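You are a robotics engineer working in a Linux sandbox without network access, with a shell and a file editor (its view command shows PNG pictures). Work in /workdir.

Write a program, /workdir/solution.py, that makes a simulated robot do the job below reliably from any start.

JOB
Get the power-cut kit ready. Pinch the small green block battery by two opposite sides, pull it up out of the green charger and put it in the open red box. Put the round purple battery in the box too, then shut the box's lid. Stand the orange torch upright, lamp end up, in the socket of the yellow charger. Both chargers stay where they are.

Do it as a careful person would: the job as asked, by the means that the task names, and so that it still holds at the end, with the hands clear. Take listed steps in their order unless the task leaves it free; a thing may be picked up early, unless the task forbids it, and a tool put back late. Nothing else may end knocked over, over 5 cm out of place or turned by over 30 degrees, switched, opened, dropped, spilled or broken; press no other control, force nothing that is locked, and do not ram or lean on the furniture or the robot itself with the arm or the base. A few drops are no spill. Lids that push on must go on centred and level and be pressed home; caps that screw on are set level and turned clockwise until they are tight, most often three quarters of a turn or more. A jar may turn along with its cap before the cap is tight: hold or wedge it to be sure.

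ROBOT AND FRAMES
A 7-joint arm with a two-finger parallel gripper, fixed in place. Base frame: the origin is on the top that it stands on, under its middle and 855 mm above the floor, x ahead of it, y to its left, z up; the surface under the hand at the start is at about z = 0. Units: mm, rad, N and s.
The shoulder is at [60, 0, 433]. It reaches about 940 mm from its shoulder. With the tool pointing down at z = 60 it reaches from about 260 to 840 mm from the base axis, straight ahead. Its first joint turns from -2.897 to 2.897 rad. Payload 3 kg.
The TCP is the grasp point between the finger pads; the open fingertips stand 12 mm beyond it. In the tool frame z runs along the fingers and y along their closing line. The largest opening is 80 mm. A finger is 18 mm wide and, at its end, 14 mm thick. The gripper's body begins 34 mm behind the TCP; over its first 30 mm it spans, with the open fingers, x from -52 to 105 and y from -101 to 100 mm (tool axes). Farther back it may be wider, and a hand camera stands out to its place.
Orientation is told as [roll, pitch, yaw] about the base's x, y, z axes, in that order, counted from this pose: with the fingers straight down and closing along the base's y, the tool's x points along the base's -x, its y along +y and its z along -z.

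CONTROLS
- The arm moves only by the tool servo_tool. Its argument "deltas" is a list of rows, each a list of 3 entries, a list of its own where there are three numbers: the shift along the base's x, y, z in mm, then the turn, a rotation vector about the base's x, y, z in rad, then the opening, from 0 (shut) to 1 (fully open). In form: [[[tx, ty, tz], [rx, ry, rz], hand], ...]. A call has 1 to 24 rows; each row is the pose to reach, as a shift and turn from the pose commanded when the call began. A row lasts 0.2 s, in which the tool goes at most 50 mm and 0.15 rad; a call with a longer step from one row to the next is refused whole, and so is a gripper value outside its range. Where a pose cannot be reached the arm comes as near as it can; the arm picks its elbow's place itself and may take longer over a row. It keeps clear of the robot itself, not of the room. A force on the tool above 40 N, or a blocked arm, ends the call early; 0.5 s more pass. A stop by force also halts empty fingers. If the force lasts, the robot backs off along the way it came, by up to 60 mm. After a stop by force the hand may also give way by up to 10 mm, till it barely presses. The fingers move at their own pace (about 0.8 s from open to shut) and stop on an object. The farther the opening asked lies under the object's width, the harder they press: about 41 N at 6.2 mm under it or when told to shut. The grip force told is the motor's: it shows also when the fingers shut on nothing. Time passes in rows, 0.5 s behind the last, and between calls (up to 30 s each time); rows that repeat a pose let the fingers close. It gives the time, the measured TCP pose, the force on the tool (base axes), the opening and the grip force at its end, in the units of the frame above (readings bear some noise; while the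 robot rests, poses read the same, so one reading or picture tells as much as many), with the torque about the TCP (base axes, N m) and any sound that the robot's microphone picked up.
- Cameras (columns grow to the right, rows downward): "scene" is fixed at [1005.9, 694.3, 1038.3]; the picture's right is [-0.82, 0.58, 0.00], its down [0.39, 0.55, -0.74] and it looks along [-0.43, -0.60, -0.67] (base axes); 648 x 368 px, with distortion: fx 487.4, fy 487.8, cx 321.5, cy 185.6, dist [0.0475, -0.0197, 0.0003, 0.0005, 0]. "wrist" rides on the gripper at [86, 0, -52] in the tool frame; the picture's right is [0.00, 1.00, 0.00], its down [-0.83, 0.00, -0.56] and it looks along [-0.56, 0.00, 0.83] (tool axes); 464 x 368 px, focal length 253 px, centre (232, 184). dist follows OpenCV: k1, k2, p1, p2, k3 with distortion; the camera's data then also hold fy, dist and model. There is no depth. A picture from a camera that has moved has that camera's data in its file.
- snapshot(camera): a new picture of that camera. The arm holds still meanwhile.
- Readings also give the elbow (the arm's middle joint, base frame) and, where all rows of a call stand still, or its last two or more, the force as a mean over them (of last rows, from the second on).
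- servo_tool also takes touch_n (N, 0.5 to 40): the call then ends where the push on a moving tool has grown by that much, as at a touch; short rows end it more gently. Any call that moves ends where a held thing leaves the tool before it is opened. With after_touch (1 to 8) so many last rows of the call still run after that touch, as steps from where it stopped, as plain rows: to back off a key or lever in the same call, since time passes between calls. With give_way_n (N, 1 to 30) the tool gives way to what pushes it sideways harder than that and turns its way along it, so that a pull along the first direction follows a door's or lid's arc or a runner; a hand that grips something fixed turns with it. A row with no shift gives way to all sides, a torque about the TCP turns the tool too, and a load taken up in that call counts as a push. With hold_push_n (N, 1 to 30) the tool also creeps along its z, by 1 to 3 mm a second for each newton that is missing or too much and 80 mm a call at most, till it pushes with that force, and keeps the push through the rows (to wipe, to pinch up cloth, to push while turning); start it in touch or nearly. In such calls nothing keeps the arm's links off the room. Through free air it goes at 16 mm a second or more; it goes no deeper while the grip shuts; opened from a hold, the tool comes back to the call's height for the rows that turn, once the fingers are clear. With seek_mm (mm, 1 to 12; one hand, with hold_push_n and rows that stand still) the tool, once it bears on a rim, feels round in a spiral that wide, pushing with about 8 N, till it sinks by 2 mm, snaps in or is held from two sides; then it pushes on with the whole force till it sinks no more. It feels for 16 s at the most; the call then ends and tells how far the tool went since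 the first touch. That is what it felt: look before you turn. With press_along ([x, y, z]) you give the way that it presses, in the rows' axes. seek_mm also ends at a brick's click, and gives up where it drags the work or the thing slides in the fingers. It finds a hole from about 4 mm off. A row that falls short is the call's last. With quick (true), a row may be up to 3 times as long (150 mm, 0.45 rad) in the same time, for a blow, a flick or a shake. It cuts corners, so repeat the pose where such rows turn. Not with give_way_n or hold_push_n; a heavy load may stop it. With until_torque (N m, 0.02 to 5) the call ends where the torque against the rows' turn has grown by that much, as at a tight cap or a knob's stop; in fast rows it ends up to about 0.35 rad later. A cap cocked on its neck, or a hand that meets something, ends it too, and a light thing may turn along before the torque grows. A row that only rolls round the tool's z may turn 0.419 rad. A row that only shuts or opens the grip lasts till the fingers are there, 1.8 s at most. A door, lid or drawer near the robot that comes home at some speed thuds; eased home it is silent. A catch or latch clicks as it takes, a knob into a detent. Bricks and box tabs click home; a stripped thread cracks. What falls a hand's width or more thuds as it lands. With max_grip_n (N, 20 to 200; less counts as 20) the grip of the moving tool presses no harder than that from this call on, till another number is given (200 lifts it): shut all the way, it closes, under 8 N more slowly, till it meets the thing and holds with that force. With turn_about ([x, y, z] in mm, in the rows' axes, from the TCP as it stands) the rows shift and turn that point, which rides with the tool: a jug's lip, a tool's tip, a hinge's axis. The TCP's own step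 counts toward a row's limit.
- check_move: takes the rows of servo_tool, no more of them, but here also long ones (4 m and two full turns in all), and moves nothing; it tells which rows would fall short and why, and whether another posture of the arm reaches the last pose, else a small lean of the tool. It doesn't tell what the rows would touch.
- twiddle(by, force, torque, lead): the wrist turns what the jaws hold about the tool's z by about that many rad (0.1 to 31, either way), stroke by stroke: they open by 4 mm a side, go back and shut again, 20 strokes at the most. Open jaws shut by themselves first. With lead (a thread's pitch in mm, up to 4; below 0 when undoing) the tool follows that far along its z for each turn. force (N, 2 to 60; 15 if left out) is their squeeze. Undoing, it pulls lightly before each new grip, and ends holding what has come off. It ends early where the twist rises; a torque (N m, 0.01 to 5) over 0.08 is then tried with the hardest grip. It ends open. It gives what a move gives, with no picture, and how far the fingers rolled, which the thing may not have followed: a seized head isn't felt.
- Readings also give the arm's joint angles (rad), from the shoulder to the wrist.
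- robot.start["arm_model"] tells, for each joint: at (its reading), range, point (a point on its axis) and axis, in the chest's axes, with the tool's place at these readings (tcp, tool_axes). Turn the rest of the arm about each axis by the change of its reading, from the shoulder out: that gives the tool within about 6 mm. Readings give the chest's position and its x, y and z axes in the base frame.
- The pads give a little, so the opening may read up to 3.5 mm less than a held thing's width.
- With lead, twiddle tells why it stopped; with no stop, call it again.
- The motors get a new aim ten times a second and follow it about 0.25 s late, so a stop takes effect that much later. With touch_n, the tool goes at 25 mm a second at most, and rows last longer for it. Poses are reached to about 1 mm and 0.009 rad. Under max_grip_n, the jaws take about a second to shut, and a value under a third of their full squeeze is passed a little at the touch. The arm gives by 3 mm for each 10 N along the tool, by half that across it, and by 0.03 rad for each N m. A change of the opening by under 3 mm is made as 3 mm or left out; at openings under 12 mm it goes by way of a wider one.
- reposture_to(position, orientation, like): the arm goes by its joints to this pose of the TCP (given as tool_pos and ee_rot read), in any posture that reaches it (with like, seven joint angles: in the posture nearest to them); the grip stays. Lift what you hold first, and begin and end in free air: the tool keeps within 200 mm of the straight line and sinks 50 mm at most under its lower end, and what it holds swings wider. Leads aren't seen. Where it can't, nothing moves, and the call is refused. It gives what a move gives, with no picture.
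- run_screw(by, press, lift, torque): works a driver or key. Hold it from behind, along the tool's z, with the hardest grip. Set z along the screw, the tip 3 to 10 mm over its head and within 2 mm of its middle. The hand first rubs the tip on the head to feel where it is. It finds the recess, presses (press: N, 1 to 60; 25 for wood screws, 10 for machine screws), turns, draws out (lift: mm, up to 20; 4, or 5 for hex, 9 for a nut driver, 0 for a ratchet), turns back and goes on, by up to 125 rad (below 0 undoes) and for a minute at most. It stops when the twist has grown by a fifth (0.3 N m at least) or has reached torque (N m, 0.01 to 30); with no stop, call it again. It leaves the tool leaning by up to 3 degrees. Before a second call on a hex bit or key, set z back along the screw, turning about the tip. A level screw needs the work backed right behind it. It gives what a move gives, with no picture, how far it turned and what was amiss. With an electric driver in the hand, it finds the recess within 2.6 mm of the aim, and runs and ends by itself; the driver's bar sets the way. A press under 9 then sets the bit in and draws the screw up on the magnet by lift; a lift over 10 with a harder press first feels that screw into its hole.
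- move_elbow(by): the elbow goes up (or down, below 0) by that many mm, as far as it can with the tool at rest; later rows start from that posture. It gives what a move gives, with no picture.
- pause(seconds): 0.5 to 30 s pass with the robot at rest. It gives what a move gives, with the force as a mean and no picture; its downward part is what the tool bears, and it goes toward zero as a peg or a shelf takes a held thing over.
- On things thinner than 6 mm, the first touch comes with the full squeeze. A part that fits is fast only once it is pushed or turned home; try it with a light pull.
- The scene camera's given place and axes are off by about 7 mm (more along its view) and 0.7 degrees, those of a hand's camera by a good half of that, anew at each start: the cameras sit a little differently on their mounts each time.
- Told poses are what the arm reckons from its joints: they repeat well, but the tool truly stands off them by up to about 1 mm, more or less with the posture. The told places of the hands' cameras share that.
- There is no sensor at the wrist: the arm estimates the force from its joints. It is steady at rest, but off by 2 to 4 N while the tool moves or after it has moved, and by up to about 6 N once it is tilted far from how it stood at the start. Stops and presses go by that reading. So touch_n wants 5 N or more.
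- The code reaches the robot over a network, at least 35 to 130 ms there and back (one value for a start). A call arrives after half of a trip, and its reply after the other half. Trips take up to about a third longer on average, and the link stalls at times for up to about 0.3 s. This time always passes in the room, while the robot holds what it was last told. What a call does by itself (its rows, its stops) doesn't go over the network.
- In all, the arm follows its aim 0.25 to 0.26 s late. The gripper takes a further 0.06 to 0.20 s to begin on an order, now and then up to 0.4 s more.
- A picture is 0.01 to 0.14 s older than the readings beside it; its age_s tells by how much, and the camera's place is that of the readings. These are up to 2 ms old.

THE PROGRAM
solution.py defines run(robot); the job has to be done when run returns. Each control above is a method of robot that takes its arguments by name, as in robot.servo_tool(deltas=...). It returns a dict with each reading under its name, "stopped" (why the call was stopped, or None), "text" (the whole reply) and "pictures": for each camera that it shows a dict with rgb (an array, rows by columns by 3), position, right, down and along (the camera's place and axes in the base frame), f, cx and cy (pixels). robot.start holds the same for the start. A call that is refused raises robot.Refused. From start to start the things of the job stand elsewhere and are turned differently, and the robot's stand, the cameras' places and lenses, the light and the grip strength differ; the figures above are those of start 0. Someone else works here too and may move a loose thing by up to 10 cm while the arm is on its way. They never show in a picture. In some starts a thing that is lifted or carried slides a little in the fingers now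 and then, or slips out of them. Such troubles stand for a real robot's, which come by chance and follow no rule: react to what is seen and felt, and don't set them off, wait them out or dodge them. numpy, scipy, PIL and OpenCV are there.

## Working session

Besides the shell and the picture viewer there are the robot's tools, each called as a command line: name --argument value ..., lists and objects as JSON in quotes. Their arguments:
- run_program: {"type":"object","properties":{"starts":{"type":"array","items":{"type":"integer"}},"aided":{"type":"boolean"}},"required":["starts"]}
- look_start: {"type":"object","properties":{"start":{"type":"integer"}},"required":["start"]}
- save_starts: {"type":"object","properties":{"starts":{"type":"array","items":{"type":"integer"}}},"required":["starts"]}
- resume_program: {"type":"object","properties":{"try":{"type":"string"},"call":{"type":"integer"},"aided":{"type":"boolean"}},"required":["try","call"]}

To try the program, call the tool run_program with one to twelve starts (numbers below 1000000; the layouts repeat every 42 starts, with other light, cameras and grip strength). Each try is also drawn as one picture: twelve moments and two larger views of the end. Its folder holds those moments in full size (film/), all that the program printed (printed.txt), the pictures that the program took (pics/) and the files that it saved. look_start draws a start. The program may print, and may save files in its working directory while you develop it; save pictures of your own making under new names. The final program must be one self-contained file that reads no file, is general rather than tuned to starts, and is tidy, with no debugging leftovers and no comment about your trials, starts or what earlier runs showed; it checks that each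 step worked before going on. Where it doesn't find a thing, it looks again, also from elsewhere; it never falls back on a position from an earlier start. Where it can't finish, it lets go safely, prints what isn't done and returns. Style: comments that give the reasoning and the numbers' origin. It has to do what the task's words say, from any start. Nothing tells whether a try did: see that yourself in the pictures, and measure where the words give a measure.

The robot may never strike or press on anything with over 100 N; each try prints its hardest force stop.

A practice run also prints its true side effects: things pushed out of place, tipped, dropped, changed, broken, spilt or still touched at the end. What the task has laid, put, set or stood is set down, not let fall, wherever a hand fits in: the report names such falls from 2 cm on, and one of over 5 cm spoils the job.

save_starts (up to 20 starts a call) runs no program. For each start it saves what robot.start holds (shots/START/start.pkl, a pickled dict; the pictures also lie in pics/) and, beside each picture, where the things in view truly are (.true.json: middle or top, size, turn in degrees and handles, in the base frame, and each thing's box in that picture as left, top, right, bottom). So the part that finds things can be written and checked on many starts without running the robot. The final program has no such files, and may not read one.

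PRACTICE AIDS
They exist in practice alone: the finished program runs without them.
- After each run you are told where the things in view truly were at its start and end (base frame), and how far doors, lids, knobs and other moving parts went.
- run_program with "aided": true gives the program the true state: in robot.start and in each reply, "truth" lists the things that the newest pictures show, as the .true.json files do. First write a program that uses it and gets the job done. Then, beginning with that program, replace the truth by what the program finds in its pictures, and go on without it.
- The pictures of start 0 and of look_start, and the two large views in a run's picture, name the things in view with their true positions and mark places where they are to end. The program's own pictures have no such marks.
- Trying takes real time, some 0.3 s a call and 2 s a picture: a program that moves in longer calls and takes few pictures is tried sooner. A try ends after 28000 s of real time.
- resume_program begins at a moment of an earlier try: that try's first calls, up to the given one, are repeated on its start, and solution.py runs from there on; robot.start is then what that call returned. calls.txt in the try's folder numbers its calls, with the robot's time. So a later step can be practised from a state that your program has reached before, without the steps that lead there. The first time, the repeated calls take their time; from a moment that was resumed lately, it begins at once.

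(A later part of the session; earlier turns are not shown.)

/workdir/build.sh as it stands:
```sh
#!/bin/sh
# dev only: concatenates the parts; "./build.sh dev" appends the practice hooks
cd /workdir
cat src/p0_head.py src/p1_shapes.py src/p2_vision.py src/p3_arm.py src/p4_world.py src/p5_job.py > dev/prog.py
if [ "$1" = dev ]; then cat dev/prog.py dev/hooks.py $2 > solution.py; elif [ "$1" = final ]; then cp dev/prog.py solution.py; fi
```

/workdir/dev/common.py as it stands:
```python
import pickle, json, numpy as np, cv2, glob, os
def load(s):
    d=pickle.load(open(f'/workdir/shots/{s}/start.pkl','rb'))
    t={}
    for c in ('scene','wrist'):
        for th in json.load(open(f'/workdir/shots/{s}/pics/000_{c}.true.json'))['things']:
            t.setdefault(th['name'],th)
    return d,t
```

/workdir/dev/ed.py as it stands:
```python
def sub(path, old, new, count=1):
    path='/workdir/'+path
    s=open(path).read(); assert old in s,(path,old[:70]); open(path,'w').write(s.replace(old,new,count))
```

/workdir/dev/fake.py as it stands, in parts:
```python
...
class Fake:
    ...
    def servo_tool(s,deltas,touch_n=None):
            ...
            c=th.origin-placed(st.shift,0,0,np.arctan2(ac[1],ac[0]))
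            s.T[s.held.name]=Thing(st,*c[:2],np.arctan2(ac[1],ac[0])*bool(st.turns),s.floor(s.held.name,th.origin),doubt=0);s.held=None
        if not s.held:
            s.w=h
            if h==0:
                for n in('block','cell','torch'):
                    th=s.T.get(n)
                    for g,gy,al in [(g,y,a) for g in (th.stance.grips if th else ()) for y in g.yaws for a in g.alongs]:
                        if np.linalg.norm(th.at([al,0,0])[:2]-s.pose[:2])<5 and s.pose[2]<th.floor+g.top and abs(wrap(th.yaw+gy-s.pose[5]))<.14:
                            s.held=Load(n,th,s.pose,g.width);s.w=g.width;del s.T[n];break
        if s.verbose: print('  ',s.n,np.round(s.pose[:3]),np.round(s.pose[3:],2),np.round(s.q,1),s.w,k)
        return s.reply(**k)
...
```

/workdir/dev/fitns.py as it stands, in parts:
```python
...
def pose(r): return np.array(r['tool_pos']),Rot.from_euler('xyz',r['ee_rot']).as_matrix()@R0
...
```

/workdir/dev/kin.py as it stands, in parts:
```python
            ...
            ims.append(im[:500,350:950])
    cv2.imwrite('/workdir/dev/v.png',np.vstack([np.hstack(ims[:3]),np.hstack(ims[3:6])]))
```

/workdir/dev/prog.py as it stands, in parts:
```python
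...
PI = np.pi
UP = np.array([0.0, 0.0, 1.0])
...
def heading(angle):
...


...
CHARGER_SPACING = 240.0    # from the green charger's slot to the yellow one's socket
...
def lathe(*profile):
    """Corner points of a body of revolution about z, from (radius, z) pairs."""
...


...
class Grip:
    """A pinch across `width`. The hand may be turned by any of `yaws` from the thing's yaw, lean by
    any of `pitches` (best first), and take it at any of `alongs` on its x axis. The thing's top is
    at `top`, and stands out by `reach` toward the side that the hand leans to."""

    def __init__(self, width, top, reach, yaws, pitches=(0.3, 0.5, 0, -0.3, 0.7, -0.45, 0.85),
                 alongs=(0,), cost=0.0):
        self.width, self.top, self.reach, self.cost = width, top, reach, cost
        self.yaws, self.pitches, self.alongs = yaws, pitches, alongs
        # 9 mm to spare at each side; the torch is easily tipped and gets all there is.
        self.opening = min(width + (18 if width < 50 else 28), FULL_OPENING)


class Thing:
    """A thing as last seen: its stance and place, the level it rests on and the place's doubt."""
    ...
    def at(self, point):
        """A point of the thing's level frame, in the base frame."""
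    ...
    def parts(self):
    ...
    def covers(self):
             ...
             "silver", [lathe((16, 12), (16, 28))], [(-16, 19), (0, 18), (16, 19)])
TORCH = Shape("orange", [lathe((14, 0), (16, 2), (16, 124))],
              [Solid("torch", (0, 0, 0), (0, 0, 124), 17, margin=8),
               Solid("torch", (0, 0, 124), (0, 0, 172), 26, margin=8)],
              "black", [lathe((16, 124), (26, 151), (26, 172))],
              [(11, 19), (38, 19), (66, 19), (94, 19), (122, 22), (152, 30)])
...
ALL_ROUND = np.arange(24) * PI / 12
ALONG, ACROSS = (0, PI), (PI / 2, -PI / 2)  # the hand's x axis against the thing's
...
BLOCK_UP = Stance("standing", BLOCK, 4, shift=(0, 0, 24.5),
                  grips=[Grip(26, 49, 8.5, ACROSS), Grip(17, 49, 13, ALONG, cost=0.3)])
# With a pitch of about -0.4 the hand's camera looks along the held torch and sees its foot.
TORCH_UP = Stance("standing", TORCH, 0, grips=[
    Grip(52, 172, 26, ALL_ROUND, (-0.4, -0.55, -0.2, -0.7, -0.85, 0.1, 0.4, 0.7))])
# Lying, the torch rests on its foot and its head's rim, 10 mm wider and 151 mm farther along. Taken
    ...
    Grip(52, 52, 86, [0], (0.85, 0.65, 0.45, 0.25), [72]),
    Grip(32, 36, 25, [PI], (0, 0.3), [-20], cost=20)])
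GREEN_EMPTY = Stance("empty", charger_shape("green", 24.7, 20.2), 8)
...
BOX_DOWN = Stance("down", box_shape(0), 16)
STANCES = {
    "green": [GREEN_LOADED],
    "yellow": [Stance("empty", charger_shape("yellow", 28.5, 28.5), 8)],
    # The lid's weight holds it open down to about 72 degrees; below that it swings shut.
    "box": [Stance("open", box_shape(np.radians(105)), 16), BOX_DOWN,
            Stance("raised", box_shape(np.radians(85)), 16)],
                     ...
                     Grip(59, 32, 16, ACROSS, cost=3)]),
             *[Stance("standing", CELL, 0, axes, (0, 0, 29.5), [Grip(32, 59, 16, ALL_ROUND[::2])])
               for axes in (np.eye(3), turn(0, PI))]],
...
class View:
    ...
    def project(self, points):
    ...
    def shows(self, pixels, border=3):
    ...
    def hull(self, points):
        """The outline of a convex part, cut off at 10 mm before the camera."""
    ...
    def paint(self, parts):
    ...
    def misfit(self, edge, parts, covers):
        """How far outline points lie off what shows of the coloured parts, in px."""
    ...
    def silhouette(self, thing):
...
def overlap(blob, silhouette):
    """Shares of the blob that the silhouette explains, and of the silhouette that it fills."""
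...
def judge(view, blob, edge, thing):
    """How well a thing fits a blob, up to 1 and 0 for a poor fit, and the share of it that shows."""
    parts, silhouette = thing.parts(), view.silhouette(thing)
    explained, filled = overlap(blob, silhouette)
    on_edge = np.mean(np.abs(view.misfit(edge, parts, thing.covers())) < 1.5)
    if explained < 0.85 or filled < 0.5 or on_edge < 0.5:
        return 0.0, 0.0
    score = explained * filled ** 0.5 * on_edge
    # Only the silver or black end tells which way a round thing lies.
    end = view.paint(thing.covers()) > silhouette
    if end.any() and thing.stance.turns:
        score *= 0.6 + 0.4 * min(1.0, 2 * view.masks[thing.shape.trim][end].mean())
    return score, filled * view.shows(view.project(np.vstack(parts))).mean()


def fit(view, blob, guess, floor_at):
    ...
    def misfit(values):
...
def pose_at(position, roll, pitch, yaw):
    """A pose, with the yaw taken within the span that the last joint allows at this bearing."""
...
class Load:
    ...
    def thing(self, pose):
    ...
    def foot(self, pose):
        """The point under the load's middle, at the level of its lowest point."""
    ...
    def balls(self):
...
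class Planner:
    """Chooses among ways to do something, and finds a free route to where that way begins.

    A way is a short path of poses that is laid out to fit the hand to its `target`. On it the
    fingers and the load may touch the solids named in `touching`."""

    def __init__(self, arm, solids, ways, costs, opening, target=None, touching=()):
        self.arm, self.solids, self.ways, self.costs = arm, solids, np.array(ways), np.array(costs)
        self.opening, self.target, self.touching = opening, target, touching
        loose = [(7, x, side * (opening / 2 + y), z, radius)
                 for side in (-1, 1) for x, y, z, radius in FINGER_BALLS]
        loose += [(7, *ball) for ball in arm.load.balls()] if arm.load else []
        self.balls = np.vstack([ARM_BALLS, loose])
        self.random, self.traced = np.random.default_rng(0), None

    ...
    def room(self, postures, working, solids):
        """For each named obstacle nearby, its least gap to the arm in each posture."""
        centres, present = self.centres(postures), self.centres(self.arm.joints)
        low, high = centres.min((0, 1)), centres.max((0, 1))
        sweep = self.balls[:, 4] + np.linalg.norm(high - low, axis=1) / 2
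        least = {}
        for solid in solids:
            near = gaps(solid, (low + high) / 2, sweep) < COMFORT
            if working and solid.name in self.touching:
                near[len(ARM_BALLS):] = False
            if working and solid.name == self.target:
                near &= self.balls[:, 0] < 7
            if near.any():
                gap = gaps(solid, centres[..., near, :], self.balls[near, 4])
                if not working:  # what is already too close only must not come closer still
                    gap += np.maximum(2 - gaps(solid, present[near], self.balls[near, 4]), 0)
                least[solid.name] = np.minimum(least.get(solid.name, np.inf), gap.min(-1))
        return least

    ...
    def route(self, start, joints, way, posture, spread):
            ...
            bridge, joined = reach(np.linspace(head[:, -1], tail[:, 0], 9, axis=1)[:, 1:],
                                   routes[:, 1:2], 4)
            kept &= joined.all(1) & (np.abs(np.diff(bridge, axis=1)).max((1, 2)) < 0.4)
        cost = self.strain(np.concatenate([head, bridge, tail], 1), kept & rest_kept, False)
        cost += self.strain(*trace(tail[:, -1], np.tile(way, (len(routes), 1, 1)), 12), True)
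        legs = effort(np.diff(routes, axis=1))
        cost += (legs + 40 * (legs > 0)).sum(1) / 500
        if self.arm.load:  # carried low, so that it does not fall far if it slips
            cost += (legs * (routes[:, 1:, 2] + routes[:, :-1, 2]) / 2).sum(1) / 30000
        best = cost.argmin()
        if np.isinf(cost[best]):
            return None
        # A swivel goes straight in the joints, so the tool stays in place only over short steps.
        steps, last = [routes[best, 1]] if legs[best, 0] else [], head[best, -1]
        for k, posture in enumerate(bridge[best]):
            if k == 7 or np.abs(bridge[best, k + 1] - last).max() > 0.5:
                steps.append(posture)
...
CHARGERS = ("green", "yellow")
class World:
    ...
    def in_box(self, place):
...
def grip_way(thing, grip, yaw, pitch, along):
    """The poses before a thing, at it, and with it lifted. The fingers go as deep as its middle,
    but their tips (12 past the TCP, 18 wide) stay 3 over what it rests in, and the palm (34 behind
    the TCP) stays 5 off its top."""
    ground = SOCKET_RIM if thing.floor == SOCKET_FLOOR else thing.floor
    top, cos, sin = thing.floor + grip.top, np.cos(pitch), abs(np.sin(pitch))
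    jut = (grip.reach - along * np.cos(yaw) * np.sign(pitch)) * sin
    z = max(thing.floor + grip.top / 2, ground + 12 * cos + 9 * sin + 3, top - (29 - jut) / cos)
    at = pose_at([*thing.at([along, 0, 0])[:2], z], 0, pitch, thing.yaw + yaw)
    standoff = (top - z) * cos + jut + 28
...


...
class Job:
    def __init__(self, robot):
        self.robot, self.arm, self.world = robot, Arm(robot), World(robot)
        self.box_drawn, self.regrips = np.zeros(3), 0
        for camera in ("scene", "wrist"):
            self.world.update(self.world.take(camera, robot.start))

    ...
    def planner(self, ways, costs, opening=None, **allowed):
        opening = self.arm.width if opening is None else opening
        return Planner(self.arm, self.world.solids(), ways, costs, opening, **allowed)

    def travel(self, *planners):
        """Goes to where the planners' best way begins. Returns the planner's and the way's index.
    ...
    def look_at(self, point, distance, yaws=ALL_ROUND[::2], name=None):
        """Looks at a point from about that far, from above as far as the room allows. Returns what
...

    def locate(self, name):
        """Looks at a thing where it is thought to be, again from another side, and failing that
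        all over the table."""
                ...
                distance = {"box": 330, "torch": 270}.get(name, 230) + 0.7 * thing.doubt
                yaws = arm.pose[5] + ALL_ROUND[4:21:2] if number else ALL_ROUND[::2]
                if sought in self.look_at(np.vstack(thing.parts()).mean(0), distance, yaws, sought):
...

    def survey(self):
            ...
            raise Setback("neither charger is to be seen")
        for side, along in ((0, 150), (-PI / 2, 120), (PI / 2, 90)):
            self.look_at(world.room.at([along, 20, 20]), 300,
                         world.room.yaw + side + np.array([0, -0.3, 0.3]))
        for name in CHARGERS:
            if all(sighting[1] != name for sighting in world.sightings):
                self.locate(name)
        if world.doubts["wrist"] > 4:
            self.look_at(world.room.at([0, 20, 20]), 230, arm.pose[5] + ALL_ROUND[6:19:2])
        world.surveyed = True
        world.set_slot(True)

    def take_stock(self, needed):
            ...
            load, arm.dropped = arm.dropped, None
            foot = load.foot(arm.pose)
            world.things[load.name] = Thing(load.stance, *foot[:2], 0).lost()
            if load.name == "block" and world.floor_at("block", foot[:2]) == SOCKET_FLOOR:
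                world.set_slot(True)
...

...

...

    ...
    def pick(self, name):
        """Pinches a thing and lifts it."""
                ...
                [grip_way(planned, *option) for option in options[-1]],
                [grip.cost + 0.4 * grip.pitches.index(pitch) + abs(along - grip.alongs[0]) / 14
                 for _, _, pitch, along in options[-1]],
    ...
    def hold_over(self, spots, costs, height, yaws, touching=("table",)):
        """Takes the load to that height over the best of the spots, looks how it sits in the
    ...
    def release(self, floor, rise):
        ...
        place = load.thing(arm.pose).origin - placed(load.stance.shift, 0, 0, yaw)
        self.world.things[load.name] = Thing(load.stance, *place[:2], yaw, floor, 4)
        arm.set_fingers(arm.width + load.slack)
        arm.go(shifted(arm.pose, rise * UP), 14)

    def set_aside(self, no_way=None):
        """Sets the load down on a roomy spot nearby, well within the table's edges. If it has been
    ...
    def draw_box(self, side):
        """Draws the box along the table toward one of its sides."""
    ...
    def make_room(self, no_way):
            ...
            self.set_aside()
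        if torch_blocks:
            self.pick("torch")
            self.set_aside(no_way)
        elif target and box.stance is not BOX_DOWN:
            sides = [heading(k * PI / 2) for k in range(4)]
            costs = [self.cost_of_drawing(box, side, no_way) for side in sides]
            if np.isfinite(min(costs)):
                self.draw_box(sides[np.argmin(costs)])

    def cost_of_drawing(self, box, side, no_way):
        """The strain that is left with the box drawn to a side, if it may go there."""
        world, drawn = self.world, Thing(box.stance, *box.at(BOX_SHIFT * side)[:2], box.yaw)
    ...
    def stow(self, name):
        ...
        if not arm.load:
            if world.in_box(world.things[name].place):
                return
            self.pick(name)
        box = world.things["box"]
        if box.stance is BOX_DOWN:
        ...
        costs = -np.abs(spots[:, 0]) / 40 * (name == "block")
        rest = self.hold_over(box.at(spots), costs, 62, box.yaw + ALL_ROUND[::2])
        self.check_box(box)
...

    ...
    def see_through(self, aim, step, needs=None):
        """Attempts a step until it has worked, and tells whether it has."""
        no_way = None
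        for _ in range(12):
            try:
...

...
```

```bash
cd /workdir; cp -r src src_v2; cat > /tmp/e.py <<'E'
import sys; sys.path.insert(0,'/workdir/dev')
from ed import sub
S,V,A,W,J=['src/%s.py'%n for n in('p1_shapes','p2_vision','p3_arm','p4_world','p5_job')]
sub(S,'''any of `pitches` (best first), and take it at any of `alongs` on its x axis. The thing's top is
    at `top`, and stands out by `reach` toward the side that the hand leans to."""''',
'''any of `pitches`, and be set off by any of `alongs` across the closing line, all best first. The
    thing's top is at `top`, and stands out by `reach` toward the side that the hand leans to."""''')
sub(S,'''alongs=(0,), cost=0.0):''','''alongs=(0, -6, 6), cost=0.0):''')
sub(S,'''lathe((14, 0), (16, 2), (16, 124))''','''lathe((15, 0), (17, 2), (17, 127))''')
sub(S,'''lathe((16, 124), (26, 151), (26, 172))''','''lathe((17, 127), (26, 151), (26, 172))''')
sub(S,'''(-0.4, -0.55, -0.2, -0.7, -0.85, 0.1, 0.4, 0.7))])''','''(-0.4, -0.55, -0.2, -0.7, -0.85, 0.1, 0.4, 0.7), [0])])''')
sub(S,'''Grip(32, 36, 25, [PI], (0, 0.3), [-20], cost=20)''','''Grip(34, 38, 25, [PI], (0, 0.3), [20], cost=20)''')
sub(S,'''[Grip(32, 59, 16, ALL_ROUND[::2])])''','''[Grip(32, 59, 16, ALL_ROUND[::2], alongs=[0])])''')
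sub(S,'''grips=[Grip(26, 49, 8.5, ACROSS), Grip(17, 49, 13, ALONG, cost=0.3)])''','''grips=[Grip(26, 49, 8.5, ACROSS, alongs=(0, -4, 4)),
                         Grip(17, 49, 13, ALONG, cost=0.3)])''')
sub(J,'''along * np.cos(yaw) * np.sign(pitch)) * sin''','''along * np.sign(pitch)) * sin''')
sub(J,'''pose_at([*thing.at([along, 0, 0])[:2], z], 0''','''pose_at([*thing.at(along * heading(yaw))[:2], z], 0''')
sub(J,'''abs(along - grip.alongs[0]) / 14''','''2 * (along != grip.alongs[0])''')
sub('dev/fake.py','th.at([al,0,0])','th.at(al*heading(gy))')
# daring
sub(A,'''    fingers and the load may touch the solids named in `touching`."""

    def __init__(self, arm, solids, ways, costs, opening, target=None, touching=()):''','''    fingers and the load may touch the solids named in `touching`, and the hand may use up `daring`
    of the margin round the low, light things that come to no harm if it brushes them."""

    def __init__(self, arm, solids, ways, costs, opening, target=None, touching=(), daring=0.0):''')
sub(A,'''self.opening, self.target, self.touching = opening, target, touching''','''self.opening, self.target, self.touching, self.daring = opening, target, touching, daring''')
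sub(A,'''                if not working:  # what''','''                if solid.name in ("box", "green", "yellow", "block", "cell"):
                    gap += self.daring * (self.balls[near, 0] == 7)
                if not working:  # what''')
sub(A,'''.sum(1) / 30000''','''.sum(1) / 12000''')
sub(J,'''        self.box_drawn, self.regrips = np.zeros(3), 0
''','''        self.box_drawn, self.regrips, self.daring = np.zeros(3), 0, 0.0
        self.fallen = {}  # the heights that things have slipped from and not been set down since
''')
sub(J,'''ways, costs, opening, **allowed)

    def travel''','''ways, costs, opening,
                       daring=self.daring, **allowed)

    def travel''')
sub(J,'''            foot = load.foot(arm.pose)
            world.things''','''            foot = load.foot(arm.pose)
            self.fallen[load.name] = load.thing(arm.pose).origin[2]
            world.things''')
sub(J,'''        self.world.things[load.name] = Thing(load.stance, *place[:2], yaw, floor, 4)
''','''        self.world.things[load.name] = Thing(load.stance, *place[:2], yaw, floor, 4)
        self.fallen.pop(load.name, None)
''')
sub(J,'''        if torch_blocks:
            self.pick("torch")
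            self.set_aside(no_way)
        elif target and box.stance is not BOX_DOWN:
            sides = [heading(k * PI / 2) for k in range(4)]
            costs = [self.cost_of_drawing(box, side, no_way) for side in sides]
            if np.isfinite(min(costs)):
                self.draw_box(sides[np.argmin(costs)])
''','''        if torch_blocks:
            self.pick("torch")
            return self.set_aside(no_way)
        if target and box.stance is not BOX_DOWN and not world.in_box(no_way.planners[0].ways[0, 1]):
            sides = [heading(k * PI / 2) for k in range(4)]
            costs = [self.cost_of_drawing(box, side, no_way) for side in sides]
            if np.isfinite(min(costs)):
                return self.draw_box(sides[np.argmin(costs)])
        self.daring = min(self.daring + 4, 8)
        self.locate(target if target in STANCES else "box", afresh=True)
''')
sub(J,'''    def locate(self, name):''','''    def locate(self, name, afresh=False):''')
sub(J,'''ALL_ROUND[4:21:2] if number else''','''ALL_ROUND[4:21:2] if number or afresh else''')
sub(J,'''            if world.in_box(world.things[name].place):
                return
            self.pick(name)
''','''            battery = world.things[name]
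            if world.in_box(battery.place):
                # One that has fallen in from a height is set down anew, if the fingers fit round it.
                if self.fallen.get(name, 0) < battery.origin[2] + 44 or self.daring == 8:
                    return
            self.pick(name)
''')
sub(J,'''rest = self.hold_over(box.at(spots), costs, 62, box.yaw + ALL_ROUND[::2])''','''# It passes 8 mm over the rim; the block 15 more, as it may sink in the fingers unseen.
        rest = self.hold_over(box.at(spots), costs, 62 if name == "block" else 47,
                              box.yaw + ALL_ROUND[::2])''')
sub(J,'''        no_way = None
        for _ in range(12):''','''        no_way, self.daring = None, 0.0
        for _ in range(12):''')
sub(J,'''        for side, along in ((0, 150), (-PI / 2, 120), (PI / 2, 90)):
            self.look_at(world.room.at([along, 20, 20]), 300,
                         world.room.yaw + side + np.array([0, -0.3, 0.3]))
        for name in CHARGERS:
            if all(sighting[1] != name for sighting in world.sightings):
                self.locate(name)
        if world.doubts["wrist"] > 4:
            self.look_at(world.room.at([0, 20, 20]), 230, arm.pose[5] + ALL_ROUND[6:19:2])
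''','''        for side, name in ((0, "green"), (-PI / 2, "green"), (-PI / 2, "yellow"), (0, "yellow"),
                           (PI / 2, "yellow"), (PI / 2, "green")):
            self.look_at(world.room.at([CHARGER_SPACING * (name == "yellow"), 15, 20]), 240,
                         world.room.yaw + side + np.array([0, -0.3, 0.3]), name)
        for name in CHARGERS:
            if all(sighting[1] != name for sighting in world.sightings):
                self.locate(name)
''')
sub(V,'''    parts, silhouette = thing.parts(), view.silhouette(thing)
    explained, filled = overlap(blob, silhouette)
    on_edge = np.mean(np.abs(view.misfit(edge, parts, thing.covers())) < 1.5)
    if explained < 0.85 or filled < 0.5 or on_edge < 0.5:
        return 0.0, 0.0
    score = explained * filled ** 0.5 * on_edge
''','''    parts, silhouette = thing.parts(), view.silhouette(thing)
    explained = overlap(blob, silhouette)[0]
    if explained < 0.8:
        return 0.0, 0.0
    # Sockets, panels and highlights leave gaps in a blob, so the outline counts more than the area.
    filled = overlap(view.paint_hull(edge) | blob, silhouette)[1]
    rim = np.argwhere(silhouette > cv2.erode(silhouette, np.ones((3, 3), np.uint8)))[::2, ::-1]
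    slack = 1.5 + 0.7 * view.focal[0] / np.linalg.norm(thing.place + 20 * UP - view.told_place)
    on_edge = np.mean(np.abs(view.misfit(edge, parts, thing.covers())) < slack)
    if filled < 0.5 or on_edge < 0.45:
        return 0.0, 0.0
    score = explained * filled ** 0.5 * on_edge
''')
sub(V,'''    rim = np.argwhere(silhouette > cv2.erode(silhouette, np.ones((3, 3), np.uint8)))[::2, ::-1]
''','')
sub(V,'''view.paint_hull(edge) | blob''','''cv2.fillConvexPoly(blob.copy(), cv2.convexHull(cv2.findNonZero(blob)), 1)''')
sub(V,'''    return score, filled * view.shows(view.project(np.vstack(parts))).mean()''','''    whole = view.hull(np.vstack(parts)).astype(np.float32)
    in_picture = np.count_nonzero(view.paint([np.vstack(parts)])) / (cv2.contourArea(whole) + 1)
    return score, filled * min(in_picture, 1.0)''')
E
python /tmp/e.py; ./build.sh dev; cd dev; python vb.py 011_start0 25:torch 0:green 19:yellow 110:torch 128:torch 99:torch 15:cell 10:green; export OMP_NUM_THREADS=1 OPENBLAS_NUM_THREADS=1; python fake.py 0 1 & python fake.py 2 3; wait
```

```text
25:torch score 0.84 share 0.99 overlap [0.98 0.93] on_edge 0.84 err [0.6  0.09 0.  ] true on_edge 0.72
0:green score 0.56 share 0.89 overlap [1.   0.75] on_edge 0.46 err [-1.8  -2.58  0.  ] true on_edge 0.30
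19:yellow score 0.61 share 0.99 overlap [0.99 0.58] on_edge 0.51 err [1.23 0.9  0.  ] true on_edge 0.39
110:torch score 0.94 share 0.99 overlap [0.97 0.97] on_edge 0.95 err [ 1.45 -1.38  0.  ] true on_edge 0.20
128:torch score 0.95 share 0.99 overlap [0.96 0.97] on_edge 0.98 err [ 0.53 -1.93  0.  ] true on_edge 0.35
99:torch score 0.83 share 0.91 overlap [0.97 0.87] on_edge 0.86 err [ 6.36 -0.56  0.  ] true on_edge 0.27
15:cell score 0.44 share 0.80 overlap [1.   0.62] on_edge 0.45 err [5.14 2.54 0.  ] true on_edge 0.30
10:green score 0.84 share 0.96 overlap [1.   0.82] on_edge 0.81 err [-1.65 -0.4   0.  ] true on_edge 0.73
0 OK  164s 120c 46p sw4 dev12 cpu11   
2 OK  152s 112c 46p sw3 dev9 cpu13   
1 OK  146s 110c 46p sw1 dev9 cpu12   
3 OK  147s 112c 46p sw3 dev6 cpu11   
```

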